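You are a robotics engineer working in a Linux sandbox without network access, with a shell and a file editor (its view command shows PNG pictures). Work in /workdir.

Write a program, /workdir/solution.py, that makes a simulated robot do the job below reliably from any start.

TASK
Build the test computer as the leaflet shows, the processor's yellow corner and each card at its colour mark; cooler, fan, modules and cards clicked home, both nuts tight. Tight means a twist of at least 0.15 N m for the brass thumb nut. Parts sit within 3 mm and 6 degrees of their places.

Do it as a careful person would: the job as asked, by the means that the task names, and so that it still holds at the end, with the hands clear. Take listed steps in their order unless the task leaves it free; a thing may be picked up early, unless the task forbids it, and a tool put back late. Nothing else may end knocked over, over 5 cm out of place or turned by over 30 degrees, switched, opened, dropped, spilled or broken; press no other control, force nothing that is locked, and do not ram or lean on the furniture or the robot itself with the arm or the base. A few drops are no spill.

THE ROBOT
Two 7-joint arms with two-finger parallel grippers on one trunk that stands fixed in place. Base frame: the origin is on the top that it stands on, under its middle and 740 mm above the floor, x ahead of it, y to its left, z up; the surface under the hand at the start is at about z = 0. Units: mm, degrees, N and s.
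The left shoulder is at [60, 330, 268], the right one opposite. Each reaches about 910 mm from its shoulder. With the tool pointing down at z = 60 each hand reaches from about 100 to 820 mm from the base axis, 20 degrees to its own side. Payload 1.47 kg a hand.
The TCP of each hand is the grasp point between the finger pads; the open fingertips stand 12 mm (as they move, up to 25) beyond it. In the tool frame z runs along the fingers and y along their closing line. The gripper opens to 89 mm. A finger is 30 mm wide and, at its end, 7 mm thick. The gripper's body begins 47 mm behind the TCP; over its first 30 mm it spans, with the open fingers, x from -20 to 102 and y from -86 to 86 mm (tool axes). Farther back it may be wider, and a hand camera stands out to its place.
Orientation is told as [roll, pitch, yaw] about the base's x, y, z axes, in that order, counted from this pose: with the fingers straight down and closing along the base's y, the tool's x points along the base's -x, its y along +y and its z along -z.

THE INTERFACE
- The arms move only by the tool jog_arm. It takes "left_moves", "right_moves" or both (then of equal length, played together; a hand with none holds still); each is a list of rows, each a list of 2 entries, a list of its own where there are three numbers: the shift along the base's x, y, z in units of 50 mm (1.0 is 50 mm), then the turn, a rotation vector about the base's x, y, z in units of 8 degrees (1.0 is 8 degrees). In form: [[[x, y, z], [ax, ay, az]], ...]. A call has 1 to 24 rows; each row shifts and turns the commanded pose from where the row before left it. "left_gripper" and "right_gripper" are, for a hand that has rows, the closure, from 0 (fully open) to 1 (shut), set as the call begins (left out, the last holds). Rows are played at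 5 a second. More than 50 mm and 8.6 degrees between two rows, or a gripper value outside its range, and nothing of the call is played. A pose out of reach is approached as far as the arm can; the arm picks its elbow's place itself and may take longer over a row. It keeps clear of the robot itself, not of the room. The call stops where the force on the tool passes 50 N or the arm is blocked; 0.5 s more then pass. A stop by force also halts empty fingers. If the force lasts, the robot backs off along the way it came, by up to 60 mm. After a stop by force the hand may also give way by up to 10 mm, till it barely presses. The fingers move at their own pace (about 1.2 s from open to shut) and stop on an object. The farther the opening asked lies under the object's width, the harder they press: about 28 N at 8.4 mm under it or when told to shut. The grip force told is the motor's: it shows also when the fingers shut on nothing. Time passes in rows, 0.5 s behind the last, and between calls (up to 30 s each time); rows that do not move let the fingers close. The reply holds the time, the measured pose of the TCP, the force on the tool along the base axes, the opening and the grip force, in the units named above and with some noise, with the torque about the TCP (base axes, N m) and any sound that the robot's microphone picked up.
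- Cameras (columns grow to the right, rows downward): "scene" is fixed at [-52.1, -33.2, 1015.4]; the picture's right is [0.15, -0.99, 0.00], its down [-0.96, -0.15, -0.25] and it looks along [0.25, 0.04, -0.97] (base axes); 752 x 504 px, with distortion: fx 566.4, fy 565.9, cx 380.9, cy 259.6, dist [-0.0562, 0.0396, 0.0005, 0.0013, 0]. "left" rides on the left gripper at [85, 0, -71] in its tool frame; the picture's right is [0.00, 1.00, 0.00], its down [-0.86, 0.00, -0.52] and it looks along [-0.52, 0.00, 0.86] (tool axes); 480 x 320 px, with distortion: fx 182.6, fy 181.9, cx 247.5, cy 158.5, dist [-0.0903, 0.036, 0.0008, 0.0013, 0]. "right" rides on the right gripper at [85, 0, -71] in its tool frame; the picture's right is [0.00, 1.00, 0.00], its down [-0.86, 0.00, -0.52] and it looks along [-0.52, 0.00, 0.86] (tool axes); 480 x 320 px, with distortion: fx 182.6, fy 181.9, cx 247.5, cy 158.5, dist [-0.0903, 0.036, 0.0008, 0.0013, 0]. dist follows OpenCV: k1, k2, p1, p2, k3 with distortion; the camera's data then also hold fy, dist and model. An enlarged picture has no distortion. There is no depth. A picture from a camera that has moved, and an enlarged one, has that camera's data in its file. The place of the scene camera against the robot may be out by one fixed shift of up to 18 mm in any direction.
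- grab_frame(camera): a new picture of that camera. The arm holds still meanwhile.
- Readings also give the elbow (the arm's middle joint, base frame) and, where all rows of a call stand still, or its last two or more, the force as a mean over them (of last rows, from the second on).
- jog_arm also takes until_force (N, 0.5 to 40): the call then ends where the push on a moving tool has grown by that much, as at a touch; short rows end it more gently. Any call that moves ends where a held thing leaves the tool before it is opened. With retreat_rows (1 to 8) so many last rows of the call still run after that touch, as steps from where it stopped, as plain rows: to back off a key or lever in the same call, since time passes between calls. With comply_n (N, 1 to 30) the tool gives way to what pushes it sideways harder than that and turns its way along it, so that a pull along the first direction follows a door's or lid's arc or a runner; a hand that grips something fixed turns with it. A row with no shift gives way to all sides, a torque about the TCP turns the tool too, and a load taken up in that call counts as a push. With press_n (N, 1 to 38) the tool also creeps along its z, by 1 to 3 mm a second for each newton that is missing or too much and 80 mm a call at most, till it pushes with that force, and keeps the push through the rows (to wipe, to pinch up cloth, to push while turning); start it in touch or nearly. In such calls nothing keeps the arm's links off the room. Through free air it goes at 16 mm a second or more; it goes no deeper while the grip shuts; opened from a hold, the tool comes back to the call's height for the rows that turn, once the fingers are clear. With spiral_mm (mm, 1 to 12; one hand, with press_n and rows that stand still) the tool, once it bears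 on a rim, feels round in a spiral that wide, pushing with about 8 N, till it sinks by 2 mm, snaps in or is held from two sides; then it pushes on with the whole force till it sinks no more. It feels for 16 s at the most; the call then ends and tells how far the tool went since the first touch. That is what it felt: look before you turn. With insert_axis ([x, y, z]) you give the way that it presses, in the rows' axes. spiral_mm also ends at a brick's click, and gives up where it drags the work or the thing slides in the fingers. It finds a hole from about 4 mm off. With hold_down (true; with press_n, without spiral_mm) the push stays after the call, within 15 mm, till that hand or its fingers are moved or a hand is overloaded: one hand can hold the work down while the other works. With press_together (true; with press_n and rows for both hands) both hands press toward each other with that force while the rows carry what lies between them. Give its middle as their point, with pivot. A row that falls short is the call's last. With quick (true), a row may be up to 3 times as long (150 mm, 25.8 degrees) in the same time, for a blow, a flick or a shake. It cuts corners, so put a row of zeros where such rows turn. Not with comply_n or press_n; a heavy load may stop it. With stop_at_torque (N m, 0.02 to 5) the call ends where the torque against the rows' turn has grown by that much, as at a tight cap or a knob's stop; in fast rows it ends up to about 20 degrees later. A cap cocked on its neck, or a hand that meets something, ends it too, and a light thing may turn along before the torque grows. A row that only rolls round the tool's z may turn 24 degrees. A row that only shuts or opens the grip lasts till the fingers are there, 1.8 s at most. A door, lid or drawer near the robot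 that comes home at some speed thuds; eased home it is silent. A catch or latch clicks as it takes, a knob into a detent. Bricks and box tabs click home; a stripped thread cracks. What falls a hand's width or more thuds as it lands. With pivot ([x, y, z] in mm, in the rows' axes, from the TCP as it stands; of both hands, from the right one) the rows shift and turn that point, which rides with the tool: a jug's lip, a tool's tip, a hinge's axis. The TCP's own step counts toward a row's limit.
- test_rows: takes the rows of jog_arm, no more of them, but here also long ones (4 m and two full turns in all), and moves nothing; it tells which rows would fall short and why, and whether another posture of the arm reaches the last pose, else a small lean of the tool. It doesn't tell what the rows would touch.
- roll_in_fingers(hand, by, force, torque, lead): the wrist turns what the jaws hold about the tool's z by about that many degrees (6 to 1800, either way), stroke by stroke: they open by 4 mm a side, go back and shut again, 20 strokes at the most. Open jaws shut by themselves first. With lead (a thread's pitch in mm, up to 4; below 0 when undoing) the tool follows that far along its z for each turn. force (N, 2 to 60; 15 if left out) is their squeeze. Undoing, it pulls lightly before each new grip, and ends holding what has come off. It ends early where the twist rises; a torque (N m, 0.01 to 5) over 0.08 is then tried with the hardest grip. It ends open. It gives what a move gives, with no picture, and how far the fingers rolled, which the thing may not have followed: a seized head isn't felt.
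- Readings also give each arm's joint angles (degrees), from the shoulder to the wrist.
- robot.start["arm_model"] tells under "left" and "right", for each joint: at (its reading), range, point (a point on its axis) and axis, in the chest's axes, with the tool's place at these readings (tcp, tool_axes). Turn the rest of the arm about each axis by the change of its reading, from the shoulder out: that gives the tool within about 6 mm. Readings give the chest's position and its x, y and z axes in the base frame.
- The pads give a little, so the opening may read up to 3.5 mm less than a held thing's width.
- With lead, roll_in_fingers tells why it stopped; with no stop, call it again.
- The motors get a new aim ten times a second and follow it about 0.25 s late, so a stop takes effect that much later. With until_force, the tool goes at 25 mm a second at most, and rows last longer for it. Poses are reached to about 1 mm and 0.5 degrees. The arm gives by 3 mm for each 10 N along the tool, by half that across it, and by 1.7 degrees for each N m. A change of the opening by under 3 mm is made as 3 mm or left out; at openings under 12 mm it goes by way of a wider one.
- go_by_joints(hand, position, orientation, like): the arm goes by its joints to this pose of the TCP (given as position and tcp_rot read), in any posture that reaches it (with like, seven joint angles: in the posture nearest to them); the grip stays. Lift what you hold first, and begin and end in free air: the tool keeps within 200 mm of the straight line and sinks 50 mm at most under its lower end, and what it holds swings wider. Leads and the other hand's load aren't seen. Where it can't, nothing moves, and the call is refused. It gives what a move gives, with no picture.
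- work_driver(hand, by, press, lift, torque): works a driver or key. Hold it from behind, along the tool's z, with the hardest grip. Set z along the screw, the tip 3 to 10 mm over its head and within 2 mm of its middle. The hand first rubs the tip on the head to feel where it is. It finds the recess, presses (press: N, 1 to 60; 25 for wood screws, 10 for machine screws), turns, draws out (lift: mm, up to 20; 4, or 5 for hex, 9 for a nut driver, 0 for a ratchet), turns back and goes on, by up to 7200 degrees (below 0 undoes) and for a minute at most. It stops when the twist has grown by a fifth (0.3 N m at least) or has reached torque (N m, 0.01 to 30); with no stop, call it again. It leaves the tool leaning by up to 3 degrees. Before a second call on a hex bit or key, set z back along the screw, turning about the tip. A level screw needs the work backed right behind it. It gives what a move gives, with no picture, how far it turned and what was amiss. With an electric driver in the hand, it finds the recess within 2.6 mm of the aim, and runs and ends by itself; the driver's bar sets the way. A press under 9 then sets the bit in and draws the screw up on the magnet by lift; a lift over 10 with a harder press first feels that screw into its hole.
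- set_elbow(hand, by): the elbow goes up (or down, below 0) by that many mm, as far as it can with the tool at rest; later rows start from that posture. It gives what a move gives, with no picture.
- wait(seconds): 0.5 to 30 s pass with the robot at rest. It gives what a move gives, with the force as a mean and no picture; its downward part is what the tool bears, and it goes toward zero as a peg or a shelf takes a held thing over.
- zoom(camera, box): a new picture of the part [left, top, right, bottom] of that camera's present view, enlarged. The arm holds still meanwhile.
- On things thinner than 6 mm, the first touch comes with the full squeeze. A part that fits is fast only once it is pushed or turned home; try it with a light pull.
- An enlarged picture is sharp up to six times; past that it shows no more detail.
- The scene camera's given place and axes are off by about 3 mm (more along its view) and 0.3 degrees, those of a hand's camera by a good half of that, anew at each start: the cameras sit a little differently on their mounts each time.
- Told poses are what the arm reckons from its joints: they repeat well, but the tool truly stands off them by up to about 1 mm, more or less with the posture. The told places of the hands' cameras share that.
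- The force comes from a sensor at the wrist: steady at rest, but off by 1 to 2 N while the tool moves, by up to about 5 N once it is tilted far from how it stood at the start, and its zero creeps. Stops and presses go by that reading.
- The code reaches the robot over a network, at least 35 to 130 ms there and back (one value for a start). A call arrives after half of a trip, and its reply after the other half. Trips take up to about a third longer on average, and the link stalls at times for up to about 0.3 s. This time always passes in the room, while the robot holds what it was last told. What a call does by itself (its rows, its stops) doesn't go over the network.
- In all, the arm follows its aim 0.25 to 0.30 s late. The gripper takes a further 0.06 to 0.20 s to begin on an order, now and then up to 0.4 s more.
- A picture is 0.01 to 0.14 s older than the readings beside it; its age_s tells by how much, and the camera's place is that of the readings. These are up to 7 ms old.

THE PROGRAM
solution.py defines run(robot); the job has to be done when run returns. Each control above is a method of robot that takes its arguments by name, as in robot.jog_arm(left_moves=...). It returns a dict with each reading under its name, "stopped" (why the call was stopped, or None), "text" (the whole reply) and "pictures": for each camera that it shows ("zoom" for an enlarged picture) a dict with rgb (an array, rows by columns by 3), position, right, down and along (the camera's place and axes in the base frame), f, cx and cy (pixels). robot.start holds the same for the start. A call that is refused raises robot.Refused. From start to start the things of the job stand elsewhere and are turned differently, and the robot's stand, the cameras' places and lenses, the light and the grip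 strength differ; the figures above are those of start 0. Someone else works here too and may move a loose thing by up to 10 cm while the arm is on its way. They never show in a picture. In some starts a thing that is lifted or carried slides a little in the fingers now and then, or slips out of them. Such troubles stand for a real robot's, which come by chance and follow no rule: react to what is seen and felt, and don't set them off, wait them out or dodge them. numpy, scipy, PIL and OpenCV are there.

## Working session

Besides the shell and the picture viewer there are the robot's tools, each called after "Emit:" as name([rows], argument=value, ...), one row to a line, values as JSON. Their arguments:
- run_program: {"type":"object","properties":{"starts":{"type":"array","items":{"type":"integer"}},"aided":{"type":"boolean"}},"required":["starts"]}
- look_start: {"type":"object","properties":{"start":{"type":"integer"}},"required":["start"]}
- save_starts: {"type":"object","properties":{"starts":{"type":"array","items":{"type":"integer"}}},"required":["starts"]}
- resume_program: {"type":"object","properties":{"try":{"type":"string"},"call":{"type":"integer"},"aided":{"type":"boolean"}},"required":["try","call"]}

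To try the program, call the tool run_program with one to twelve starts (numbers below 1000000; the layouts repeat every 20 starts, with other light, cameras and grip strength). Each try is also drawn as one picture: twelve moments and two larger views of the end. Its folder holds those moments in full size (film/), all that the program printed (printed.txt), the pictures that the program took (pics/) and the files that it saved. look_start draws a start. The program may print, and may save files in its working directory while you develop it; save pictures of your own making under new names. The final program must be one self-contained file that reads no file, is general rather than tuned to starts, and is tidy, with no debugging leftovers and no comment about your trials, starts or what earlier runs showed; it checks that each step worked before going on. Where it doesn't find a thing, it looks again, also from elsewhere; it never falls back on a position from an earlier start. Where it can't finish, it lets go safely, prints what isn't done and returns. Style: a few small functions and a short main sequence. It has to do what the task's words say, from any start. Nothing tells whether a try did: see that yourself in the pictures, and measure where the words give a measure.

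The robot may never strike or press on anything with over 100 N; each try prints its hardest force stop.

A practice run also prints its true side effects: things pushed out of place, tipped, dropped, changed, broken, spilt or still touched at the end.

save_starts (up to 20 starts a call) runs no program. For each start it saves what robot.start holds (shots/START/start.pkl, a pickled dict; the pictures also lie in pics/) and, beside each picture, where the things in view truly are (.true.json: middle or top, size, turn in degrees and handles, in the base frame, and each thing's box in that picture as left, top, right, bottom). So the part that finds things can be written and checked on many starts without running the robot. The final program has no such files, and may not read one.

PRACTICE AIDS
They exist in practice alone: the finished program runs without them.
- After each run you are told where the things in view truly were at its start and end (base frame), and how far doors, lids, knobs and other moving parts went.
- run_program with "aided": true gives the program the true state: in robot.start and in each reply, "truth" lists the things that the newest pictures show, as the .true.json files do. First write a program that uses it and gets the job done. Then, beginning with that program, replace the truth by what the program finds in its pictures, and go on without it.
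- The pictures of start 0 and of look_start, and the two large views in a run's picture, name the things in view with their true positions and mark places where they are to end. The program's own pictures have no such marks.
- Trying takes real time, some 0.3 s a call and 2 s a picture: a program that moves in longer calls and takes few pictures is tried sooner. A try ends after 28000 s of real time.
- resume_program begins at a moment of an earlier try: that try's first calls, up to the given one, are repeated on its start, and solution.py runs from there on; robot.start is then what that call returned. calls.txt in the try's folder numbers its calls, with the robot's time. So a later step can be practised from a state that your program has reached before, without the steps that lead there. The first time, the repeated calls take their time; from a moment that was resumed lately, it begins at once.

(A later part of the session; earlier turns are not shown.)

```bash
cd /workdir; cat src/d_vision.py src/e_motion.py
```

```text
# ---------------------------------------------------------------- seeing

def facing(edges, sight):
    """For edges seen along these lines: whether the left face shows, and whether the edge stands out."""
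    along, left, right = ((edges[:, k:k + 3] * sight).sum(1) for k in (3, 6, 9))
    grazed = (np.abs(along) > 0.97) | (right == 0) & (left < 0.2)
    return left > 1e-6, ((left > 1e-6) != (right > 1e-6)) & ~grazed


class View:
    """An enlarged picture with its camera, and the hand that hides part of it."""

    def __init__(self, picture, camera, hand, grey=128):
        self.rgb, self.grey = picture['rgb'].astype(np.float32), grey
        self.f, self.centre = picture['f'], np.array([picture['cx'], picture['cy']])
        self.camera, self.eye, self.hand = camera, camera[:3, 3], hand

    def move(self, change):
        self.camera = change @ self.camera
        self.eye = self.camera[:3, 3]

    def project(self, points):
        local = (points - self.eye) @ self.camera[:3, :3]
        return local[..., :2] / np.maximum(local[..., 2:], 1) * self.f + self.centre

    def ground(self, spots, height):
        """Where the rays through these spots of the picture come down to this height."""
        rays = (spots - self.centre) / self.f @ self.camera[:3, :2].T + self.camera[:3, 2]
        return self.eye + rays * (height - self.eye[2]) / np.minimum(rays[..., 2:], -0.01)

    def cover(self, solids, margin):
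        """A mask of the solids in the picture, grown by so many pixels."""
        mask = np.zeros(self.rgb.shape[:2], np.uint8)
        for pose, boxes in solids:
            for row in boxes:
                corners = apply(pose, skin([row], 1e4))
                if ((corners - self.eye) @ self.camera[:3, 2]).min() > 20:
                    cv2.fillConvexPoly(mask, cv2.convexHull(np.rint(self.project(corners)).astype(np.int32)), 1)
        grow = cv2.dilate if margin > 0 else cv2.erode
        return grow(mask, np.ones((3, 3)), iterations=abs(margin)) > 0

    def colours(self, points):
        u, v = np.rint(self.project(points)).astype(int).clip(0, np.array(self.rgb.shape[1::-1]) - 1).T
        return self.rgb[v, u]

    def shows(self, points, solids):
        spots = self.project(points)
        shown = ((spots > 3) & (spots < np.array(self.rgb.shape[1::-1]) - 4)).all(1)
        shown[shown] = ~hidden_by(solids + self.hand, self.eye, points[shown])
        return shown

    def edges(self, shape, pose, solids):
        """The shape's edges that show here: their points, their normals in the picture, and their signs."""
        points = apply(pose, shape.edges[:, :3])
        sight = unit(apply(inv(pose), self.eye) - shape.edges[:, :3])
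        left, keep = facing(shape.edges, sight)
        keep[keep] = self.shows(points[keep], solids + [(pose, shape.boxes)])
        rows, points = shape.edges[keep], points[keep]
        along = unit(self.project(points + rows[:, 3:6] @ pose[:3, :3].T * 0.1) - self.project(points))
        return rows[:, :3], along[:, ::-1] * (1, -1), rows[:, 12] * np.where(left[keep], 1, -1)

    def nearest_edges(self, spots, normals, signs, reach):
        """For each spot, how far along its normal the picture has a matching edge, and whether it has one."""
        steps = np.arange(-np.ceil(reach) - 3, np.ceil(reach) + 3.1, 0.5)
        sideways = normals[:, None, None, ::-1] * (1, -1) * np.arange(-2, 3)[:, None]
        grid = (spots[:, None, None] + normals[:, None, None] * steps[:, None, None] + sideways).astype(np.float32)
        strips = cv2.remap(self.rgb, grid.reshape(len(spots), -1, 2), None, cv2.INTER_LINEAR,
                           borderMode=cv2.BORDER_REPLICATE).reshape(*grid.shape[:3], 3)
        slopes = 2 * gaussian_filter1d(strips, 1.5, axis=1, order=1)
        slope = slopes.mean(2)
        strength = np.linalg.norm(slope, axis=2) * (slope.sum(2) * signs[:, None] >= 0)
        ragged = np.linalg.norm(slopes.std(2), axis=2)
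        peaks = (strength >= np.roll(strength, 1, 1)) & (strength > np.roll(strength, -1, 1))
        peaks &= (np.abs(steps) <= reach + 0.25) & (strength > FAINT) & (strength > 2 * ragged)
        best = (peaks * np.sqrt(strength) * np.exp(-(steps / reach) ** 2)).argmax(1).clip(1, len(steps) - 2)
        rows = np.arange(len(spots))
        before, at, after = (strength[rows, best + k] for k in (-1, 0, 1))
        return steps[best] + 0.25 * (before - after) / np.minimum(before - 2 * at + after, -1e-6), peaks[rows, best]


FAINT = 3.0
SURE = 0.4    # the share of a thing's edges that must show where it is taken to be
Match = namedtuple('Match', 'pose share least')    # least: the share among those that run in the worst direction
TURNS = np.concatenate([(Rotation.from_euler('z', yaw, degrees=True) * Rotation.create_group('O')).as_matrix()
                        for yaw in range(0, 90, 9)] + [Rotation.random(2500, random_state=0).as_matrix()])


def edge_maps(rgb):
    """Four layers that tell, whatever the contrast, which way the picture's edges run and which side is brighter."""
    smooth = cv2.GaussianBlur(rgb, (0, 0), 0.7)
    gx, gy = cv2.Sobel(smooth, -1, 1, 0) / 8, cv2.Sobel(smooth, -1, 0, 1) / 8
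    xx, xy, yy = (gx * gx).sum(2), (gx * gy).sum(2), (gy * gy).sum(2)
    scale = 2 * cv2.GaussianBlur(xx + yy, (0, 0), 1.6) + FAINT ** 2
    root = np.sqrt(3 * scale)
    return np.dstack([(xx - yy) / scale, 2 * xy / scale, gx.sum(2) / root, gy.sum(2) / root])


def edge_weights(normals, signs):
    """What each of those layers should hold at edges with these normals."""
    x, y = normals.T
    return np.c_[np.c_[x * x - y * y, 2 * x * y] * (signs == 0)[:, None], normals * signs[:, None]].astype(np.float32)


def placed(poses, points):
    return points @ poses[:, :3, :3].transpose(0, 2, 1) + poses[:, None, :3, 3]


class Guess:
    """A pose and how far it may be out: shifts along and turns about the axes of a pivot."""

    def __init__(self, pose, pivot, doubt):
        self.pose, self.pivot, self.doubt = pose, pivot, np.array(doubt, float)

    def changed(self, changes):
        moves = np.tile(np.eye(4), (len(changes), 1, 1))
        moves[:, :3, :3] = Rotation.from_rotvec(changes[:, 3:], degrees=True).as_matrix()
        moves[:, :3, 3] = changes[:, :3]
        return self.pivot @ moves @ (inv(self.pivot) @ self.pose)


def search(shape, views, guess, solids):
    """The change of the guess that lays the shape's edges best on the pictures' edges."""
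    doubt, cues = guess.doubt, []
    for view in views:
        points, normals, signs = view.edges(shape, guess.pose, solids)
        some = random.permutation(len(points))[:160]
        pixels = view.f / np.linalg.norm(apply(guess.pose, shape.middle) - view.eye)
        cues.append((view, edge_maps(view.rgb), points[some], edge_weights(normals, signs)[some], pixels))
    leaders, count = np.zeros((1, 6)), max(sum(len(cue[2]) for cue in cues), 1)
    for spread in (1, 0.45, 0.2, 0.1, 0.05):
        changes = np.r_[leaders, random.choice(leaders, 2500) + random.normal(size=(2500, 6)) * doubt * spread]
        poses, scores = guess.changed(changes), np.zeros(len(changes))
        for view, maps, points, weights, pixels in cues:
            blur = max(0.5, 0.2 * spread * doubt[:3].max() * pixels)
            u, v = np.rint(view.project(placed(poses, points))).astype(int).T
            layers = cv2.GaussianBlur(maps, (0, 0), blur)[v.clip(0, len(maps) - 1), u.clip(0, maps.shape[1] - 1)]
            scores += np.einsum('pnk,pk->n', layers, weights) * np.hypot(1, blur / 1.3) / count
        order = np.argsort(0.008 * ((changes / doubt) ** 2).sum(1) - scores)
        leaders = changes[order[:round(10 + 50 * spread)]]
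    return leaders[0]


def polish(shape, views, guess, solids, change):
    """Draws the shape's edges onto the nearest ones in the pictures; tells what it found."""
    stiffness = guess.doubt ** -2
    for reach in (3, 2, 1.5, 1.5):
        poses = guess.changed(change + np.r_[np.zeros((1, 6)), 0.01 * np.eye(6)])
        slopes, misses, seen = np.zeros((0, 6)), np.zeros(0), np.zeros(0, bool)
        for view in views:
            points, normals, signs = view.edges(shape, poses[0], solids)
            if len(points):
                spots = view.project(placed(poses, points))
                miss, found = view.nearest_edges(spots[0], normals, signs, reach)
                slopes = np.r_[slopes, ((spots[1:] - spots[0]) * normals).sum(2).T / 0.01]
                misses, seen = np.r_[misses, miss], np.r_[seen, found]
        step = np.zeros(6)
        for _ in range(5):
            weighted = slopes.T * seen / (1 + ((misses - slopes @ step) / (0.3 * reach)) ** 2) / (1 + len(seen) / 40)
            step = np.linalg.solve(weighted @ slopes + np.diag(stiffness), weighted @ misses - stiffness * change)
        change = change + step
    seen &= np.abs(misses - slopes @ step) < 1
    shifts = slopes[:, :2]
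    least = eigh(shifts[seen].T @ shifts[seen], shifts.T @ shifts + 10 * np.eye(2), eigvals_only=True)[0]
    return Match(guess.changed(change[None])[0], seen.sum() / max(len(seen), 25), least)


def fit(shape, views, guess, solids):
    starts = np.zeros(6), search(shape, views, guess, solids)
    return max((polish(shape, views, guess, solids, start) for start in starts), key=lambda match: match.share)


def contrast(view, shape, pose):
    """How little the colours within the shape's outline have in common with those round it, from 0 to 1."""
    logs = np.log(view.rgb + 30)
    colours = np.dstack([logs.mean(2) * 0.75 - 3.4, np.diff(logs)])
    hull = cv2.convexHull(np.rint(view.project(apply(pose, shape.hull))).astype(np.int32))
    outside = cv2.fillConvexPoly(np.ones(logs.shape[:2], np.uint8), hull, 0)
    away = cv2.distanceTransform(outside, cv2.DIST_L2, 3)
    regions = view.cover([(pose, shape.boxes)], -1), (away > 1.5) & (away < 2.5 + 0.1 * np.sqrt((outside == 0).sum()))
    counts = [np.histogramdd(colours[region], 24, [(-0.9, 0.9)] * 3)[0] / max(region.sum(), 1) for region in regions]
    return 1 - np.minimum(*(gaussian_filter(count, 0.6) for count in counts)).sum()


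def coarse_maps(view, blur):
    """The directions of the picture's edges, at a scale of so many pixels, with little regard to soft shadows."""
    logs = 180 * np.log(view.rgb + 30)
    maps = sum(edge_maps(cv2.GaussianBlur(picture, (0, 0), blur / 3) - 0.7 * cv2.GaussianBlur(picture, (0, 0), 3 * blur))
               for picture in (view.rgb, logs - logs.mean(2, keepdims=True)))
    return cv2.GaussianBlur(maps[..., :2], (0, 0), 0.8 * blur)


def likely_poses(shape, view, place, reach, bed):
    """For standing, leaning, lying and overturned, the poses near the place and on the bed that suit the picture best."""
    pixels = view.f / np.linalg.norm(place - view.eye)
    blur = max(shape.radius * pixels / 16, 1)
    maps, steps = coarse_maps(view, blur), np.arange(-reach * pixels, reach * pixels, 1.5 * blur)
    shifts = np.stack(np.meshgrid(steps, steps), -1).reshape(-1, 2)
    edges, found = random.permutation(shape.edges)[:300], []
    for turn in TURNS:
        middle = view.ground(view.project(place), bed - ((shape.skin - shape.middle) @ turn[2]).min())
        rows = edges[facing(edges, unit((view.eye - middle) @ turn + shape.middle - edges[:, :3]))[1]]
        points = (rows[:, :3] - shape.middle) @ turn.T + middle
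        spots = view.project(points)
        x, y = unit(view.project(points + rows[:, 3:6] @ turn.T * 0.1) - spots).T
        ways = np.c_[y * y - x * x, -2 * x * y]
        ways /= 1 + ways @ ways.mean(0, keepdims=True).T    # rare directions count for more
        layers = cv2.remap(maps, (spots + shifts[:, None]).astype(np.float32), None, cv2.INTER_NEAREST)
        scores = layers.reshape(len(shifts), -1) @ ways.ravel() / np.sqrt((ways ** 2).sum() + 10)
        found.append((scores.max(), view.ground(view.project(middle) + shifts[scores.argmax()], middle[2]), turn))
    found.sort(key=by_worth, reverse=True)
    for low, high in itertools.pairwise((0, 5, 30, 75, 105, 175, 181)):
        taken = []
        for _, middle, turn in found:
            axes = turn[:, 2] if shape is NUT else turn
            if low <= tilt_of(turn) < high and len(taken) < 4 and all(np.abs(axes - old).max() > 0.3 for old in taken):
                taken.append(axes)
                pose = frame(middle - turn @ shape.middle)
                pose[:3, :3] = turn
                yield pose


# ---------------------------------------------------------------- moving

CEILING = 128    # nothing on the table but the leaflet reaches this height
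OPEN = 89
TOO_TIGHT = -4   # the least margin that an arm can work with
TABLE = (np.eye(4), box((-300, 900), (-900, 900), (-100, 0))[None])
LOW_AIR = (np.eye(4), box((-300, 900), (-900, 900), (-100, CEILING))[None])
STILL = [[0, 0, 0], [0, 0, 0]]


def camera_of(picture):
    camera = frame(picture['position'])
    camera[:3, :3] = np.c_[picture['right'], picture['down'], picture['along']]
    return camera


def above(tool, part=None, place=None):
    """The tool's pose, raised till it, and a part at this place in it, hang clear of everything."""
    points = np.r_[hand_skin(18), apply(place, part.shape.skin) if part else np.zeros((0, 3))]
    return raised(tool, max(CEILING + 15 - apply(tool, points)[:, 2].min(), 0))


class Arm:
    def __init__(self, robot, side, room):
        self.robot, self.side, self.room = robot, side, room
        self.chain, self.refused, self.grey = Chain(robot.start, side), [], 128
        self.read(robot.start)
        self.pose[:3, :3] = self.chain.tcp[:3, :3]
        self.aim, self.lens = self.pose, robot.start['pictures'][side]
        self.told_mount = self.mount = inv(self.pose) @ camera_of(self.lens)

    def read(self, reply):
        self.reply, self.gap = reply, reply[self.side + '_finger_gap']
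        heard = ''.join(line for line in reply['text'].splitlines() if line.startswith('heard'))
        self.room.clicks += heard.count('snap') + heard.count('click') - heard.count('pop')
        self.joints = np.array(reply[self.side + '_joint angles'])
        self.force = np.array(reply[self.side + '_contact_force'])
        turn = Rotation.from_euler('xyz', reply[self.side + '_tcp_rot'], degrees=True)
        self.pose = frame(reply[self.side + '_position'], turn.as_rotvec(degrees=True)) @ DOWN

    def call(self, control, **arguments):
        self.read(getattr(self.robot, control)(**arguments))
        return self.reply['stopped']

    def play(self, rows, gap=None, **options):
        if gap is not None:
            options[self.side + '_gripper'] = float(np.clip(1 - gap / OPEN, 0, 1))
        return self.call('jog_arm', **{self.side + '_moves': rows}, **options)

    def jog(self, goal, pace=30, **options):
        """Goes straight to the goal, pace mm to a row; tells why it stopped, if it did."""
        shift, turn = goal[:3, 3] - self.aim[:3, 3], turn_between(self.aim, goal)
        count = int(np.clip(max(np.linalg.norm(shift) / pace, np.linalg.norm(turn) / 6) + 1, 1, 22))
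        stopped = self.play([[list(shift / count / 50), list(turn / count / 8)]] * count + [STILL] * 2, **options)
        self.aim = self.pose if stopped else goal
        return stopped

    def glide(self, goal, pace=30, within=1.2, **options):
        """Goes straight to the goal, and corrects till the hand is within so many mm of it."""
        for _ in range(5):
            if self.jog(goal, pace, **options):
                raise Trouble(f'the {self.side} hand met something')
            miss = np.linalg.norm(self.pose[:3, 3] - goal[:3, 3])
            if miss < within and np.linalg.norm(turn_between(self.pose, goal)) < 0.5:
                return
            self.aim = self.pose
        if miss > within + 1.5:
            raise Trouble(f'the {self.side} hand was held up')

    def touch(self, goal, force=4):
        """Goes slowly toward the goal till something pushes back; tells how far above the goal it ended."""
        self.jog(goal, 2, until_force=force)
        return self.pose[2, 3] - goal[2, 3]

    def yield_through(self, rows, **options):
        """Plays rows in which the hand gives way to what it touches."""
        stopped = self.play(rows, **options)
        self.aim = self.pose
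        return stopped

    def press(self, force, rows, **options):
        """Pushes straight down with this force while so many rows pass. The push stays."""
        self.yield_through([STILL] * rows, press_n=force, insert_axis=[0, 0, -1], **options)

    def feel_round(self):
        """Presses lightly and feels round in a spiral till what the hand holds sinks in."""
        self.press(10, 4, spiral_mm=4)

    def relax(self):
        self.press(1, 6, comply_n=1)

    def twist(self, angle, **options):
        """Turns the hand clockwise with what it grips; tells whether the torque stopped it almost at once."""
        start, count = self.pose, int(angle / 6)
        stopped = self.yield_through([[[0, 0, 0], [0, 0, -angle / count / 8]]] * count, comply_n=1.5, **options)
        return 'torque' in (stopped or '') and np.linalg.norm(turn_between(start, self.pose)) < 20

    def rise(self):
        """Goes straight up, gently at first, till the fingers and what they hold are clear of everything."""
        top = above(self.aim, self.load(), self.load() and self.load().place)
        if top[2, 3] > self.aim[2, 3] + 5:
            self.jog(backed(self.aim, min(20, top[2, 3] - self.aim[2, 3])), 6)
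            self.glide(frame(self.aim[:3, 3] * (1, 1, 0) - top[:3, 3] * (1, 1, 0)) @ top, within=3)

    def grip(self, gap):
        self.play([STILL] * int(4 + abs(gap - self.gap) / 12), gap)

    def bear_down(self, force, floor, rock=0):
        """Pushes down, ever harder up to this force, till a click is heard or the hand is at the floor.

        The hand rocks by so many mm along its x. The push slants toward the shoulder, since the loaded arm bends
        away from it, and gives way to what pushes it sideways. It ends early if the hand skids. The push stays.
        """
        start, unloaded, push = self.pose[:3, 3], self.force, np.zeros(3)
        inward = unit((self.chain.points[0] - start) * (1, 1, 0))
        swing = np.diff(np.sin(np.linspace(0, 2 * np.pi, 9)))[:, None] * rock * unit(self.pose[:3, 0] * (1, 1, 0))
        while push[2] < force and self.pose[2, 3] > floor and self.room.clicks < 1:
            shift = 3 * (0.4 * inward - UP) + 0.35 * push * (1, 1, 0)
            stopped = self.play([[list(row / 50), [0, 0, 0]] for row in shift / 8 + swing] + [STILL] * 2)
            self.aim, push = self.pose if stopped else frame(shift) @ self.aim, self.force - unloaded
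            if stopped or np.linalg.norm((self.pose[:3, 3] - start)[:2]) > 4:
                return

    def ease(self):
        """Takes the strain off the hand where it stands."""
        self.jog(self.pose, 3)

    def load(self):
        return next((thing for thing in self.room.things if thing.base is self), None)

    def margins(self, joints, solids):
        """How much room each posture leaves the arm, in mm beyond what it needs."""
        chain, other = self.chain, self.room.other(self)
        balls, links = chain.balls(joints), (chain.owner > 0) & (chain.owner < 6)
        shunned = chain.owner < (6 if other.load() and not other.load().ready else 7)    # hands may meet to pass a part
        return np.min([chain.own_clearance(balls) - 15, 3 * (chain.slack(joints) - 4),
                       ball_gaps(balls, chain.radii, other.chain.balls(other.joints[None])[:, shunned], chain.radii[shunned]) - 15,
                       (balls[..., 1] - chain.radii).min(1) - self.room.wall,
                       (distance_to(solids, balls[:, links]) - chain.radii[links]).min(1) - 10,
                       *(3 * np.abs(joints - posture)[:, :6].max(1) - 45 for posture in self.refused)], 0)

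    def follow(self, joints, poses):
        """Where these postures end as the hand goes through the poses, and their least margins on the way."""
        margins, solids = np.full(len(joints), 35.), [TABLE, STAND, self.room.leaflet] + self.room.solids()[:1]
        for pose in poses:
            joints, reached = self.chain.solve(pose, joints, 10)
            bent = 2 * (joints[:, [3, 5]] - (35, 15)).min(1)
            forward = ((160, 130) - np.abs(joints[:, [0, 2]])).min(1) / 2
            margins = np.min([margins, self.margins(joints, solids), bent, forward, np.where(reached, 35, -1e3)], 0)
        return joints, margins

    def posture_for(self, poses):
        """The posture at the first pose from which the hand best goes through the others, and its margin."""
        joints = self.chain.postures(poses[-1])
        if not len(joints):
            return None, -1e3
        joints, margins = self.follow(joints, poses[::-1])
        best = (margins - 0.04 * np.abs(joints[:, 2]) - 0.01 * np.abs(joints - self.joints).sum(1)).argmax()
        return joints[best], margins[best]

    def route(self, posture):
        """Postures on the way to this one, between which the joints can turn evenly without touching anything."""
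        load, solids = self.load(), [LOW_AIR, self.room.leaflet]
        points = hand_skin(round(self.gap), 60)
        if load:
            points = np.r_[points, apply(load.place, skin(load.shape.boxes, 60))]

        def room_at(path):
            return np.minimum(self.margins(path, solids), distance_to(solids, placed(self.chain.tools(path), points)).min(1))

        def is_free(start, end):
            room = room_at(np.linspace(start, end, int(np.abs(end - start).max() / 6) + 2))
            return room.min() >= min(room[0] - 2, room[-1] - 2, 8)

        def extended(ways, stop):
            nearest = sorted(ways, key=lambda way: 40 * len(way) + np.abs(way[-1] - stop).max())[:3]
            return next((way + [stop] for way in nearest if is_free(way[-1], stop)), None)

        if is_free(self.joints, posture):
            return [posture]
        trees = [[self.joints]], [[posture]]
        for spread in np.linspace(5, 50, 1000):
            stop = self.joints + (posture - self.joints) * random.uniform(0.2, 0.8) + random.normal(size=7) * spread * 0.6
            stop[[1, 3]] -= spread * random.uniform(0, 0.6)
            if stop[5] > 15 and room_at(stop[None])[0] > 8:
                out, back = ways = [extended(tree, stop) for tree in trees]
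                if out and back:
                    return out[1:] + back[-2::-1]
                for tree, way in zip(trees, ways):
                    tree.extend([way] if way else [])
        raise Trouble(f'the {self.side} arm has no free way')

    def travel(self, posture, goal):
        """Goes through the free air above the work to this posture, which has the hand at the goal."""
        stops, steps = [self.joints] + self.route(posture), []
        for a, b in zip(stops, stops[1:]):
            steps.extend(np.linspace(a, b, int((np.abs(b - a) / (60, 40, 60, 40, 60, 40, 150)).max()) + 2)[1:])
        for like, pose in zip(steps, [*self.chain.tools(np.array(steps))[:-1], goal]):
            angles = Rotation.from_matrix((pose @ DOWN)[:3, :3]).as_euler('xyz', degrees=True)
            try:
                stopped = self.call('go_by_joints', hand=self.side, position=list(pose[:3, 3]), orientation=list(angles),
                                    like=list(like))
            except self.robot.Refused:
                self.refused.append(like)
                raise
            self.aim = self.pose if stopped else pose
            if stopped:
                raise Trouble(f'the {self.side} arm was stopped on its way')

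    def go(self, goal):
        posture, margin = self.posture_for([goal])
        if margin < 0:
            raise Trouble(f'the {self.side} arm cannot get there')
        self.travel(posture, goal)

    def park(self):
        """Goes high over its side of the table, with the shoulder turned as far out of the way as the room allows."""
        place = upright(345, -350 * self.chain.mirror, 500, 180) @ DOWN
        if np.abs(self.aim - place).max() > 1e-6:
            joints, margins = self.follow(self.chain.postures(place), [place])
            self.travel(joints[(10 * np.minimum(margins, 0) - np.abs(joints[:, 0] - 65)).argmax()], place)

    def look(self, point, span):
        """An enlarged picture that shows about span mm to either side of the point."""
        x, y, depth = apply(inv(self.pose @ self.mount), point)
        half = np.clip(self.lens['f'] * span / depth, 27, 159) * np.array([1.5, 1])
        bend = 1 - 0.06 * min((x * x + y * y) / depth ** 2, 1)
        middle = np.array([x, y]) / depth * bend * self.lens['f'] + (self.lens['cx'], self.lens['cy'])
        middle = np.clip(middle, half, (480, 320) - half)
        picture = self.robot.zoom(camera=self.side, box=[*(middle - half), *(middle + half)])['pictures']['zoom']
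        self.pose = camera_of(picture) @ inv(self.told_mount)
        return View(picture, self.pose @ self.mount, [(self.pose, hand_boxes(self.gap))], self.grey)

    def look_round(self, point):
        """A wide view; it also tells which colour the grey table has for this camera."""
        view = self.look(point, 290)
        self.grey = view.grey = np.median(view.rgb, (0, 1))
        return view

    def look_twice(self, point, *spans):
        """For each span, two views of the point from either side of where the hand is."""
        pairs = [[self.aim @ frame((0, aside, 0)) for aside in pair] for pair in ((-25, 25), (-40, 0), (40, 0))]
        views = []
        for pose in max(pairs, key=lambda pair: min(self.follow(self.joints[None], pair)[1][0], 10)):
            self.glide(pose, within=3)
            views.append([self.look(point, span) for span in spans])
        return list(zip(*views))

    def calibrate(self):
        """Finds the camera's true place on the hand from its view of the open fingers."""
        views = [self.look(apply(self.pose, (0, y, 0)), 22) for y in (-47, 47)]
        for view in views:
            view.hand = []
        seen, share, _ = fit(FINGERS, views, Guess(self.pose, self.pose, (2, 2, 2, 0.2, 0.02, 0.2)), [])
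        if share > 0.7:
            self.mount = inv(seen) @ self.pose @ self.mount
```

```bash
cd /workdir; cat src/f_room.py; cat src/j_main.py
```

```text
# ---------------------------------------------------------------- the things of the job

NOWHERE = upright(0, 0, -2000)
STROKE = 120    # how far the wrist turns a nut at a time


class Thing:
    """A thing with its place on what carries it: another thing, a hand, or None for the room."""

    def __init__(self, name, shape, base=None, place=NOWHERE):
        self.name, self.shape, self.base, self.place = name, shape, base, place

    @property
    def pose(self):
        return self.place if self.base is None else self.base.pose @ self.place

    @property
    def middle(self):
        return apply(self.pose, self.shape.middle)

    @property
    def found(self):
        return self.pose[2, 3] > -1000

    def set(self, pose, base):
        self.base, self.place = base, pose if base is None else inv(base.pose) @ pose


def is_edgewise(grip):
    """Whether the fingers close on a part's top and bottom."""
    return abs(grip[2, 1]) > 0.8


@dataclass
class Kind:
    shape: Shape
    widths: tuple       # along its x, y and z, where the fingers can close on it
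    tips: tuple         # heights on the part for the fingertips, the firmest first
    grip_yaws: tuple
    pitch: int          # how far the hand may lean about its closing line
    seat_yaws: tuple    # the turns in which it fits
    entry: float        # from first touching its seat to home
    force: float = 0    # the most that it may take to click home

    def __post_init__(self):
        self.is_board = 0 < self.widths[0] < 4
        self.width = self.widths[0 if self.is_board else 1]
        self.core = -self.widths[2] / 2 * UP if self.is_board else self.shape.middle

    def width_in(self, grip):
        return self.widths[np.abs(grip[:3, 1]).argmax()]

    def opening_for(self, grip):
        return self.width_in(grip) + (17 if self.shape is CARD and not is_edgewise(grip) else 10)

    def grips(self):
        """The tool's poses in which the part can be fitted, each after its worth."""
        pitches, asides = range(-self.pitch, self.pitch + 1, 10), (0, -15, 15) if self.is_board else (0,)
        for tips, yaw, pitch, aside in itertools.product(self.tips, self.grip_yaws, pitches, asides):
            pads = upright(0, aside, tips + 13 * abs(np.sin(np.radians(pitch))), yaw) @ DOWN @ frame(turn=(0, pitch, 0))
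            worth = 80 - 0.5 * abs(pitch) - 20 * self.tips.index(tips) - abs(aside)
            yield worth, pads @ frame((0, 0, -fingertip(self.width)))


KINDS = {'processor': Kind(PROCESSOR, (45, 45, 4.6), (-2.5, -0.5), (0, 180), 0, (0,), 6),
         'cooler': Kind(COOLER, (52, 52, 0), (3, 12), (0, 180), 20, (0, 180), 9, 30),
         'fan': Kind(FAN, (50, 50, 12), (1.5, 5), (0, 90, 180, 270), 20, (0, 90, 180, 270), 7.5, 30),
         'regulator': Kind(REGULATOR, (1.6, 66, 42), (-13, -9), (90, 270), 30, (0,), 7, 22),
         'memory module': Kind(MEMORY, (3.6, 0, 31), (-22, -17), (90, 270), 40, (-90, 90), 6, 22),
         'card': Kind(CARD, (1.6, 0, 70), (-16, -11), (90, 270), 30, (0,), 9, 22),
         'clamp bar': Kind(BAR, (0, 14, 8), (1,), (0, 180), 20, (0, 180), 19.5),
         'nut': Kind(NUT, (24, 24, 15), (1, 5.5), range(0, 360, 30), 0, range(0, 360, 30), 12)}


class Part(Thing):
    def __init__(self, kind, seat, holder=None, home=NOWHERE):
        super().__init__(kind, KINDS[kind].shape, holder, home)
        self.kind, self.seat, self.done = KINDS[kind], seat, False
        self.last_seen, self.missed_at = None, []
        self.ready, self.failed = False, []    # whether it can be fitted as it is held; grips that came to nothing

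    @property
    def foot(self):
        return upright(0, 0, self.shape.skin[:, 2].min() + 3)

    @property
    def bed(self):
        return apply(self.pose, self.shape.hull)[:, 2].min()

    @property
    def gripped_pose(self):
        """Its pose once the fingers have shut on it: a board that leans in its slot stands up."""
        foot, rights = self.pose @ self.foot, self.kind.is_board and tilt_of(self.pose) < 7
        return upright(*foot[:3, 3], yaw_of(foot)) @ inv(self.foot) if rights else self.pose

    def lose(self):
        self.last_seen = self.middle if self.found else self.last_seen
        self.set(NOWHERE, None)


class Room:
    def __init__(self, robot):
        self.robot, self.chassis = robot, Thing('chassis', CHASSIS)
        chips, cards = self.holders = Thing('chip holder', CHIP_HOLDER), Thing('card holder', CARD_HOLDER)
        self.parts = [
            Part('processor', (*SOCKET, 24), chips, upright(-60, -10, 20)),
            Part('cooler', (*SOCKET, 28.5), chips, upright(-45, 62, 21)),
            Part('fan', (*SOCKET, 58.3), chips, upright(12, -10, 14)),
            Part('regulator', (*REGULATOR_SLOT, 59), chips, upright(70, 58, 54)),
            *(Part('memory module', (*slot, 48), chips, upright(-35, y, 43.3, -90))
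              for slot, y in zip(MEMORY_SLOTS, (-66, -98))),
            *(Part('card', seat, cards, upright(x, -8.5, 84.3)) for seat, x in zip(CARD_SEATS, (-75, -30, 15))),
            Part('clamp bar', (*np.mean(STUDS, 0), 98.2), cards, upright(70, -3, 19, 90)),
            *(Part('nut', (*stud, 106)) for stud in STUDS)]
        self.things = [self.chassis, *self.holders, *self.parts]
        self.clicks = 0    # catches that have taken since the last part was done, less those that have let go
        self.wall = -505   # the wall on the right stands beyond this y, and beyond all that is on the table
        self.arms = [Arm(robot, side, self) for side in ('right', 'left')]
        self.marks, self.before = {}, {}    # the card seat for each colour; each hand's wide view before this part
        self.put_leaflet(420, 0)

    def put_leaflet(self, front, yaw):
        self.leaflet = upright(front, 0, 0, yaw) @ frame(turn=(0, 26, 0)), box((0, 200), (-330, 420), (0, 300))[None]

    def other(self, arm):
        return self.arms[arm is self.arms[0]]

    def solids(self, *without):
        return [(thing.pose, thing.shape.boxes) for thing in self.things if thing.found and thing not in without]

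    def obstacles(self, *without):
        return self.solids(*without) + COLUMNS + [STAND, self.leaflet]

    def hand_room(self, tool, gap, part):
        """How far a hand that has come down to this pose keeps from everything but the part."""
        solids = near(self.solids(part) + [TABLE, STAND, self.leaflet], tool[:3, 3], 200)
        roughly = distance_to(solids, apply(tool, hand_skin(gap))).min()
        if roughly < -2:
            return roughly
        way = [backed(tool, distance) for distance in (0, 15, 30, 50, 80)]
        points = np.concatenate([apply(pose, hand_skin(gap, 12)) for pose in way[:3:2]])
        others = np.concatenate([apply(thing.pose, thing.shape.skin) for thing in self.things if thing is not part])
        others = others[(np.linalg.norm(others - tool[:3, 3], axis=1) < 170) & (others[:, 2] > points[:, 2].min() - 8)]
        hands = [(pose, hand_boxes(gap)) for pose in way]
        return min(distance_to(solids, points).min(), distance_to(hands, others).min(initial=99))


def approach(room, arm, part, pose, grip, turns=()):
    """How much room the arm has to hold the part at this pose, and to turn it so; and the posture to come from."""
    tool = pose @ grip
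    way = [above(backed(tool, 50), part, inv(grip)), backed(tool, 50), tool]
    space = 5 + 10 * room.hand_room(tool, part.kind.width_in(grip) + 10, part)
    if space < 2 * TOO_TIGHT:
        return space, None
    posture, margin = arm.posture_for(way + [pose @ upright(0, 0, 0, turn) @ grip for turn in turns])
    return min(margin, space), posture


def best_seat(room, arm, part, grip):
    """The room that the arm has at the seat, the posture to come from, and the part's pose on the chassis."""
    best = -1e4, None, None
    for yaw in part.kind.seat_yaws:
        seat, turns = upright(*part.seat, yaw), (-STROKE / 2, -STROKE) if part.shape is NUT else ()
        margin, posture = approach(room, arm, part, room.chassis.pose @ seat, grip, turns)
        best = max(best, (margin, posture, seat), key=by_worth)
        if margin > 30:
            break
    return best


# ---------------------------------------------------------------- the job

PATIENCE = 20    # troubles with one kind of part


def draw_back(room):
    """Sees what the hands still hold, and lifts them clear of the work."""
    for arm in room.arms:
        arm.call('wait', seconds=0.5)
        arm.aim, load = arm.pose, arm.load()
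        if load and not holds(arm, load.kind.width_in(inv(load.place))):
            load.lose()
        if not arm.load() and arm.gap < OPEN - 10:
            arm.grip(arm.gap + 10)
        arm.rise()


def install(room, part):
    if part.shape is PROCESSOR and part.base is None and alike(part.pose, room.chassis.pose @ upright(*part.seat)):
        part.set(part.pose, room.chassis)
    if part.base is room.chassis:
        arm = return_to(room, part)
    else:
        take(room, part)
        arm = put(room, part)
    if part.shape is NUT:
        tighten(part, arm)
    arm.rise()
    if not part.kind.force:
        check_seat(room, part, arm)


def persist(room, parts):
    """Installs parts of one kind, in any order. After any trouble it looks at everything afresh and tries again."""
    troubles, troubled = 0, False
    while parts and troubles < PATIENCE:
        try:
            if troubled:
                draw_back(room)
                if parts[0].base is None:
                    parts[0].lose()
            if troubled or not room.marks:
                survey(room)
            if parts[0].base is None and troubles % 2 == 0 and troubled:
                parts.append(parts.pop(0))    # another one may be in its way
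            troubled = False
            install(room, parts[0])
            parts.pop(0).done, room.clicks, room.before = True, 0, {}
        except (Trouble, room.robot.Refused) as trouble:
            print(f'{parts[0].name}: {trouble}')
            troubles, troubled = troubles + 1, True
    return not parts


def finish(room):
    """Sets down what a hand still holds and takes both hands away from the work."""
    try:
        draw_back(room)
        for arm in room.arms:
            if arm.load():
                lay_down(room, arm, arm.load())
            arm.park()
    except (Trouble, room.robot.Refused) as trouble:
        print(f'While drawing back: {trouble}')


def run(robot):
    room = Room(robot)
    built = all(persist(room, [part for part in room.parts if part.name == name]) for name in KINDS)
    finish(room)
    print('The computer is built.' if built else 'Not done: ' + ', '.join(p.name for p in room.parts if not p.done))
```

```bash
cd /workdir; cat src/g_finding.py
```

```text
# ---------------------------------------------------------------- finding the things

MAP = np.dstack(np.mgrid[0:620:4, -600:600:4]).astype(float)    # places on the table
GREEN, BLUE = (100, 175, 0.15), (185, 230, 0.15)                # from and to which hue, and the least saturation
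PAINTS = {PROCESSOR: (245, 350, 0.06), NUT: (20, 65, 0.25)}
BOARD_TURNS = [np.outer(range(-40, 41, 20), (0, 1, 0)), 180 * np.eye(3)] * 2    # a board looks much alike after these
LIKELY, CLEAR = 0.1, 0.35                                       # how surely a loose part is recognised


def measure(room, thing, views, doubt, pivot=None):
    """Corrects the thing's pose from the views; tells whether it was there."""
    pivot = frame(thing.middle) if pivot is None else pivot
    match = fit(thing.shape, views, Guess(thing.pose, pivot, doubt), room.solids(thing))
    if match.share > SURE:
        thing.set(match.pose, thing.base)
    return match.share > SURE


def measure_waiting(room, part, views, doubt):
    """Measures a part that waits to be picked; a board may lean either way in its slot."""
    if part.base in room.arms:
        return measure(room, part, views, (doubt, 1, 1, 0.5, doubt + 1, 2 * doubt), part.pose @ frame(part.kind.core))
    if part.kind.is_board and part.base:
        return measure(room, part, views, (doubt / 1.5, doubt / 1.5, 0.3, 0.2, 3, doubt / 3), part.pose @ part.foot)
    askew = 2 if len(views) > 1 and not part.base else 0.3
    return measure(room, part, views, (doubt, doubt, askew, askew / 2, askew / 2, doubt))


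def overlook(room):
    """Parks the arms and takes a wide view from each."""
    for thing in room.chassis, *room.holders:
        if thing.found:
            thing.place = upright(*thing.place[:2, 3], 0, yaw_of(thing.place))
    for arm in sorted(room.arms, key=lambda arm: arm.pose[1, 3] * arm.chain.mirror):
        arm.park()
    return {arm: arm.look_round((300, -170 * arm.chain.mirror, 0)) for arm in room.arms}


def nearest_first(room, point):
    return sorted(room.arms, key=lambda arm: np.linalg.norm(arm.pose[:3, 3] - point))


def balanced(view):
    """The view's picture without its colour cast."""
    return (view.rgb * 128 / view.grey).astype(np.float32)


def has_hue(rgb, hues):
    hue, saturation, _ = cv2.split(cv2.cvtColor(rgb, cv2.COLOR_RGB2HSV))
    return (hues[0] < hue) & (hue < hues[1]) & (saturation > hues[2])


def mapped(view, picture, height):
    """A picture of the view laid out on the map, as if all that it shows were at this height."""
    spots = view.project(np.dstack([MAP, np.full(MAP.shape[:2], height)])).astype(np.float32)
    return cv2.remap(picture.astype(np.float32), spots, None, cv2.INTER_LINEAR)


def rectangles(views, hues, plate, count):
    """Poses in which a plate, given as a box, best covers what has these hues."""
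    mask = np.max([mapped(view, has_hue(balanced(view), hues), plate[2] + plate[5]) for view in views], 0)
    around, scores = np.dstack(np.mgrid[-180:181:4, -180:181:4]), []
    for yaw in range(0, 180, 3):
        out = (np.abs(around @ upright(0, 0, 0, yaw)[:2, :2]) - plate[3:5]).max(2)
        scores.append(cv2.filter2D(mask, -1, 2. * (out < 0) - (out < 12), borderType=cv2.BORDER_CONSTANT))
    scores = np.array(scores)
    for _ in range(count):
        turn, *cell = np.unravel_index(scores.argmax(), scores.shape)
        scores[:, np.linalg.norm(MAP - MAP[*cell], axis=2) < 170] = 0
        for quarter in range(4):
            yield upright(*MAP[*cell], 0, 3 * turn + 90 * quarter) @ frame(-plate[:3] * (1, 1, 0))


def locate(room, thing, wide):
    """Finds the chassis or a holder, where it was or else by its colour."""
    def check(arm):
        view = arm.look(thing.pose[:3, 3], 170)
        seen = measure(room, thing, [view], (3, 3, 3, 0.1, 0.1, 1.5))
        thing.place = upright(*view.ground(view.project(thing.pose[:3, 3]), 0), yaw_of(thing.pose))
        return seen

    if thing.found and check(nearest_first(room, thing.middle)[0]):
        return
    loaded = Shape(thing.shape.boxes, [thing.shape.edges] + [
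        turned(part.shape.edges[::3], part.place) for part in room.parts if part.base is thing])
    plate = (GREEN, CHASSIS.boxes[1], 1) if thing is room.chassis else (BLUE, thing.shape.boxes[0], 2)
    matches = [fit(loaded, [wide[nearest_first(room, pose[:3, 3])[0]]], Guess(pose, pose, (6, 6, 3, 0.1, 0.1, 3)), [])
               for pose in rectangles(wide.values(), *plate)]
    thing.place = max(matches, key=lambda match: match.share).pose
    if not any(map(check, nearest_first(room, thing.middle))):
        thing.place = NOWHERE
        raise Trouble(f'the {thing.name} is not to be seen')


def sharp(view):
    """Where the view has clear edges."""
    smooth = np.log(cv2.GaussianBlur(balanced(view), (0, 0), 0.8) + 20)
    return cv2.morphologyEx(smooth, cv2.MORPH_GRADIENT, np.ones((3, 3))).max(2) > 0.2


def locate_leaflet(room, wide):
    """Takes the nearest long edge across the far side of the table for the leaflet's foot."""
    edges = np.max([mapped(view, sharp(view) & ~view.cover(room.solids(), 6), 0) for view in wide.values()], 0)
    points, lines = MAP[(edges > 0.3) & (MAP[..., 0] > 360)], [(600, 0, 0)]
    for yaw in range(-10, 11):
        counts = np.bincount((points @ (1, np.tan(np.radians(yaw))) // 4).astype(int))
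        lines += [(4 * k, yaw, counts[k]) for k in np.flatnonzero(counts > 45)[:3]]
    nearest = min(lines)[0]
    room.put_leaflet(*max((line for line in lines if line[0] < nearest + 30), key=lambda line: line[2] - line[0] / 2)[:2])


def main_colour(views, points, solids):
    """Which of red, green and blue (0, 1 or 2) the points show most."""
    colours = np.concatenate([view.colours(points[view.shows(points, solids)]) for view in views])
    if len(colours) < 3:
        raise Trouble('a colour is not to be seen')
    return np.median(colours - colours.mean(1, keepdims=True), 0).argmax()


def read_marks(room):
    middles = [apply(room.chassis.pose, (*mark.mean(0), 15.5)) for mark in MARKS]
    views = [arm.look(middles[1], 150) for arm in room.arms]
    for view in views:
        seen = fit(CHASSIS, [view], Guess(room.chassis.pose, room.chassis.pose, (3, 3, 0.3, 0.1, 0.1, 0.5)), [])
        view.move(room.chassis.pose @ inv(seen.pose))
    spread = np.c_[np.r_[circle(0, 0, 2), circle(0, 0, 4)], np.zeros(24)]
    marks = {main_colour(views, middle + spread, room.solids()): seat for middle, seat in zip(middles, CARD_SEATS)}
    if len(marks) < 3:
        raise Trouble('the colour marks cannot be told apart')
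    room.marks = marks


def changes(view, before):
    """Where the view differs from an earlier one from about the same place."""
    spots = np.dstack(np.meshgrid(*map(np.arange, view.rgb.shape[1::-1])))
    source = before.project(view.ground(spots, 15)).astype(np.float32)
    now, then = (np.log(cv2.GaussianBlur(rgb, (0, 0), 0.7) + 30) for rgb in (
        balanced(view), cv2.remap(balanced(before), source, None, cv2.INTER_LINEAR, borderMode=cv2.BORDER_REPLICATE)))
    return np.maximum(now - cv2.dilate(then, np.ones((3, 3))), cv2.erode(then, np.ones((3, 3))) - now).max(2) > 0.15


def unexplained(room, view, before):
    """Where the view shows something that is not accounted for."""
    colours = cv2.GaussianBlur(balanced(view), (0, 0), 1)
    odd = (sharp(view) | has_hue(colours, (70, 350, 0.12))) & ~view.cover(room.obstacles(), 3)
    for holder in room.holders:
        bare = view.cover([(holder.pose, holder.shape.boxes[:1])], -3) & ~view.cover(room.solids(holder), 5)
        odd |= bare & ~has_hue(colours, BLUE)
    if before:
        odd |= changes(view, before)
    filled = cv2.morphologyEx(odd.astype(np.uint8), cv2.MORPH_CLOSE, np.ones((5, 5)))
    return cv2.morphologyEx(filled, cv2.MORPH_OPEN, np.ones((5, 5)))


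def suspects(room, view, before):
    """The places and radii of the things in the view that are not accounted for."""
    blobs = cv2.dilate(unexplained(room, view, before), np.ones((7, 7)))
    for contour in cv2.findContours(blobs, cv2.RETR_EXTERNAL, cv2.CHAIN_APPROX_SIMPLE)[0]:
        middle, radius = cv2.minEnclosingCircle(view.ground(contour[:, 0], 15)[:, :2].astype(np.float32))
        if 0 < middle[0] < 640 and abs(middle[1]) < 620:
            yield np.r_[middle, 15], radius - 6


def likeness(view, shape, pose):
    """How well what lies within the outline stands out and has the thing's own colour or grain, from 0 to 1."""
    def share(mask):
        return (mask & inside).sum() / max(inside.sum(), 1)

    inside, distinct = view.cover([(pose, shape.boxes)], -1), contrast(view, shape, pose)
    if shape is COOLER:
        distinct = max(distinct, share(sharp(view)))
    return distinct ** 2 * (min(share(has_hue(balanced(view), PAINTS[shape])) / 0.3, 1) if shape in PAINTS else 1)


def recognise(room, part, views, place, reach=1):
    """How surely the part lies near the place, in any way, from 0 to 1; and its likeliest pose."""
    shape, solids, slack, eye = part.shape, room.solids(part), 1 + part.shape.radius / 15, views[0].eye
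    twins = [other.middle for other in room.parts if other.shape is shape and other is not part]

    def refit(pose, views):
        pivot = frame(apply(pose, shape.middle) - eye) @ views[0].camera
        pose, share, least = fit(shape, views, Guess(pose, pivot, (slack, slack, 6, 7, 7, 7)), solids)
        sight = unit(apply(pose, shape.middle) - eye)
        alone = all(np.linalg.norm(np.cross(twin - eye, sight)) > 9 for twin in twins)
        usual = 1 if tilt_of(pose) < 25 or shape is NUT else 0.85
        return alone * usual * (share + least) / 2 * np.mean([likeness(view, shape, pose) for view in views]), pose

    poses = likely_poses(shape, views[0], place, reach * (5 + 7 * slack), part.bed if part.found else 8)
    poses = [pose for _, pose in sorted((refit(pose, views[:1]) for pose in poses), key=by_worth)[-8:]]
    best = max((refit(pose, views) for pose in poses + [part.pose] * int(part.found)), key=by_worth)
    for turns in BOARD_TURNS if part.kind.is_board else ():
        poses = [best[1] @ frame(part.kind.core, turn) @ frame(-part.kind.core) for turn in turns]
        best = max(best, *(refit(pose, views) for pose in poses), key=by_worth)
    return best


def put_at_rest(room, part, pose, view, doubt=12):
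    """Takes this for the loose part's pose: on what lies under it, and the right way round of those that look alike."""
    middle = apply(pose, part.shape.middle)
    if part.shape is BAR and tilt_of(pose) > 90:
        pose = pose @ frame((0, 0, 8), (180, 0, 0))
    if part.shape is REGULATOR and wrong_face(pose, view):
        pose = pose @ upright(0, 0, 0, 180)
    if tilt_of(pose) < 7:
        pose = upright(*middle, yaw_of(pose)) @ frame(-part.shape.middle)
    points, away = apply(pose, part.shape.hull), unit(middle - view.eye)
    steps, solids = np.linspace(-doubt, doubt, 97), near(room.solids(part) + [TABLE], middle, part.shape.radius + 15)
    gaps = np.array([distance_to(solids, points + step * away).min() for step in steps])
    part.set(frame(steps[(np.abs(gaps) + 0.1 * np.abs(steps)).argmin()] * away) @ pose, None)
    if part.shape is NUT:
        part.place = part.pose @ upright(0, 0, 0, np.degrees(np.arctan2(pose[2, 1], pose[2, 0])))
    if part.shape is PROCESSOR and tilt_of(pose) < 60:
        part.place = part.pose @ upright(0, 0, 0, 90 * yellow_corner(part, view))


def wrong_face(pose, view):
    """Whether the regulator clearly shows its bare back where this pose has its row of components, or the reverse."""
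    row, bare = (view.colours(apply(pose, np.linspace((0, -28, z), (0, 28, z))))[:, 0] for z in (-26, -7))
    facing_eye = unit(apply(inv(pose), view.eye))[0]
    return abs(facing_eye) > 0.5 and (facing_eye < 0) != (np.mean(row < 0.7 * bare) > 0.2)


def yellow_corner(part, view):
    """By how many quarter turns the processor's yellow corner is off the one where it is taken to be."""
    patch = np.c_[circle(-17.3, -17.3, 1.2), np.full(12, 2.6)]
    corners = [view.colours(apply(part.pose @ upright(0, 0, 0, 90 * k), patch)) for k in range(4)]
    return np.argmax([np.median(colours[:, 1] - colours[:, 2]) for colours in corners])


def search_from(room, part, wide, before):
    """Looks closer at what these wide views show, the likeliest first; tells whether the part is there."""
    last = room.holders[0].middle if part.last_seen is None else part.last_seen
    places = [] if part.last_seen is None else [(200, 1, nearest_first(room, last)[0], np.r_[last[:2], 20])]
    for arm, view in wide.items():
        for place, radius in suspects(room, view, before.get(arm)):
            size = np.exp(-abs(np.log(max(radius, 1) / part.shape.radius)))
            far = np.linalg.norm(place - last) / 2 + np.linalg.norm(place - view.eye)
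            if size > 0.35:
                places.append((far - 400 * size, min(1.5 * size, 1), arm, place))
    best = LIKELY, None, None
    for _, size, arm, place in sorted(places, key=by_worth)[:10]:
        view = arm.look(place, max(85, part.shape.radius + 25))
        worth, pose = recognise(room, part, [view], place)
        in_vain = sum(np.linalg.norm(apply(pose, part.shape.middle) - old) < 25 for old in part.missed_at)
        best = max(best, (worth * size * 0.6 ** in_vain, pose, view), key=by_worth)
        if best[0] > CLEAR:
            break
    if best[2]:
        put_at_rest(room, part, *best[1:])
    if best[0] > CLEAR:
        room.wall = min(room.wall, part.middle[1] - 35)
    return part.found


def search_elsewhere(room, part):
    """Looks for the part from other places than where the arms are parked."""
    for arm, (x, y) in itertools.product(room.arms, ((300, 0), (380, -200), (380, 200), (480, -60))):
        try:
            arm.go(upright(x, y * arm.chain.mirror, 420, 180) @ DOWN)
        except Trouble:
            continue
        found = search_from(room, part, {arm: arm.look_round(arm.pose[:3, 3] * (0.85, 1, 0))}, {})
        arm.park()
        if found:
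            return
    raise Trouble('it is not to be seen')


def survey(room):
    """Finds the chassis, the holders, the leaflet and the parts that wait to be fitted."""
    for arm in room.arms:
        if arm.mount is arm.told_mount and arm.gap > OPEN - 1:
            arm.calibrate()
    wide = overlook(room)
    for thing in room.chassis, *room.holders:
        locate(room, thing, wide)
    locate_leaflet(room, wide)
    if not room.marks:
        read_marks(room)
    waiting = [part for part in room.parts if part.base not in (room.chassis, *room.arms)]
    for part in waiting:
        if not part.found or not any(is_there(room, arm, part) for arm in nearest_first(room, part.middle)):
            part.lose()
    for part in sorted(waiting, key=lambda part: (part.shape is NUT, part.shape is COOLER)):
        if not part.found:
            search_from(room, part, wide, room.before)


def is_there(room, arm, part):
    view = arm.look(part.middle, max(85, part.shape.radius + 25))
    if not measure_waiting(room, part, [view], 3):
        return False
    if part.shape is PROCESSOR and yellow_corner(part, view):
        put_at_rest(room, part, part.pose, view)
    return True


def inspect(room, part):
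    """Finds out from close by just how a loose part lies."""
    def choices():
        points, solids = apply(part.pose, random.choice(part.shape.skin, 60)), room.obstacles(part)
        for arm, yaw, back in itertools.product(room.arms, range(0, 360, 45), (30, -40, 120)):
            hover = upright(*part.middle[:2], 175 + part.shape.radius, yaw) @ DOWN @ frame((back, 0, 0))
            posture, margin = arm.posture_for([hover])
            hidden = hidden_by(solids, (hover @ arm.mount)[:3, 3], points + 2 * UP).mean()
            yield margin - abs(back - 30) / 8 - 30 * hidden + random.uniform(0, 8), arm, hover, posture

    worth, arm, hover, posture = max(choices(), key=by_worth)
    if worth < -40:
        raise Trouble('it is out of reach')
    arm.travel(posture, hover)
    arm.grip(OPEN)
    views, = arm.look_twice(part.middle, part.shape.radius + 40)
    worth, pose = recognise(room, part, views, part.middle)
    if worth < CLEAR:    # it may have rolled or toppled
        worth, pose = max((worth, pose), recognise(room, part, views, part.middle, 2.3), key=by_worth)
    if worth < LIKELY:
        part.missed_at.append(part.middle)
        raise Trouble('it is not where it was')
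    put_at_rest(room, part, pose, views[0], 4)
```

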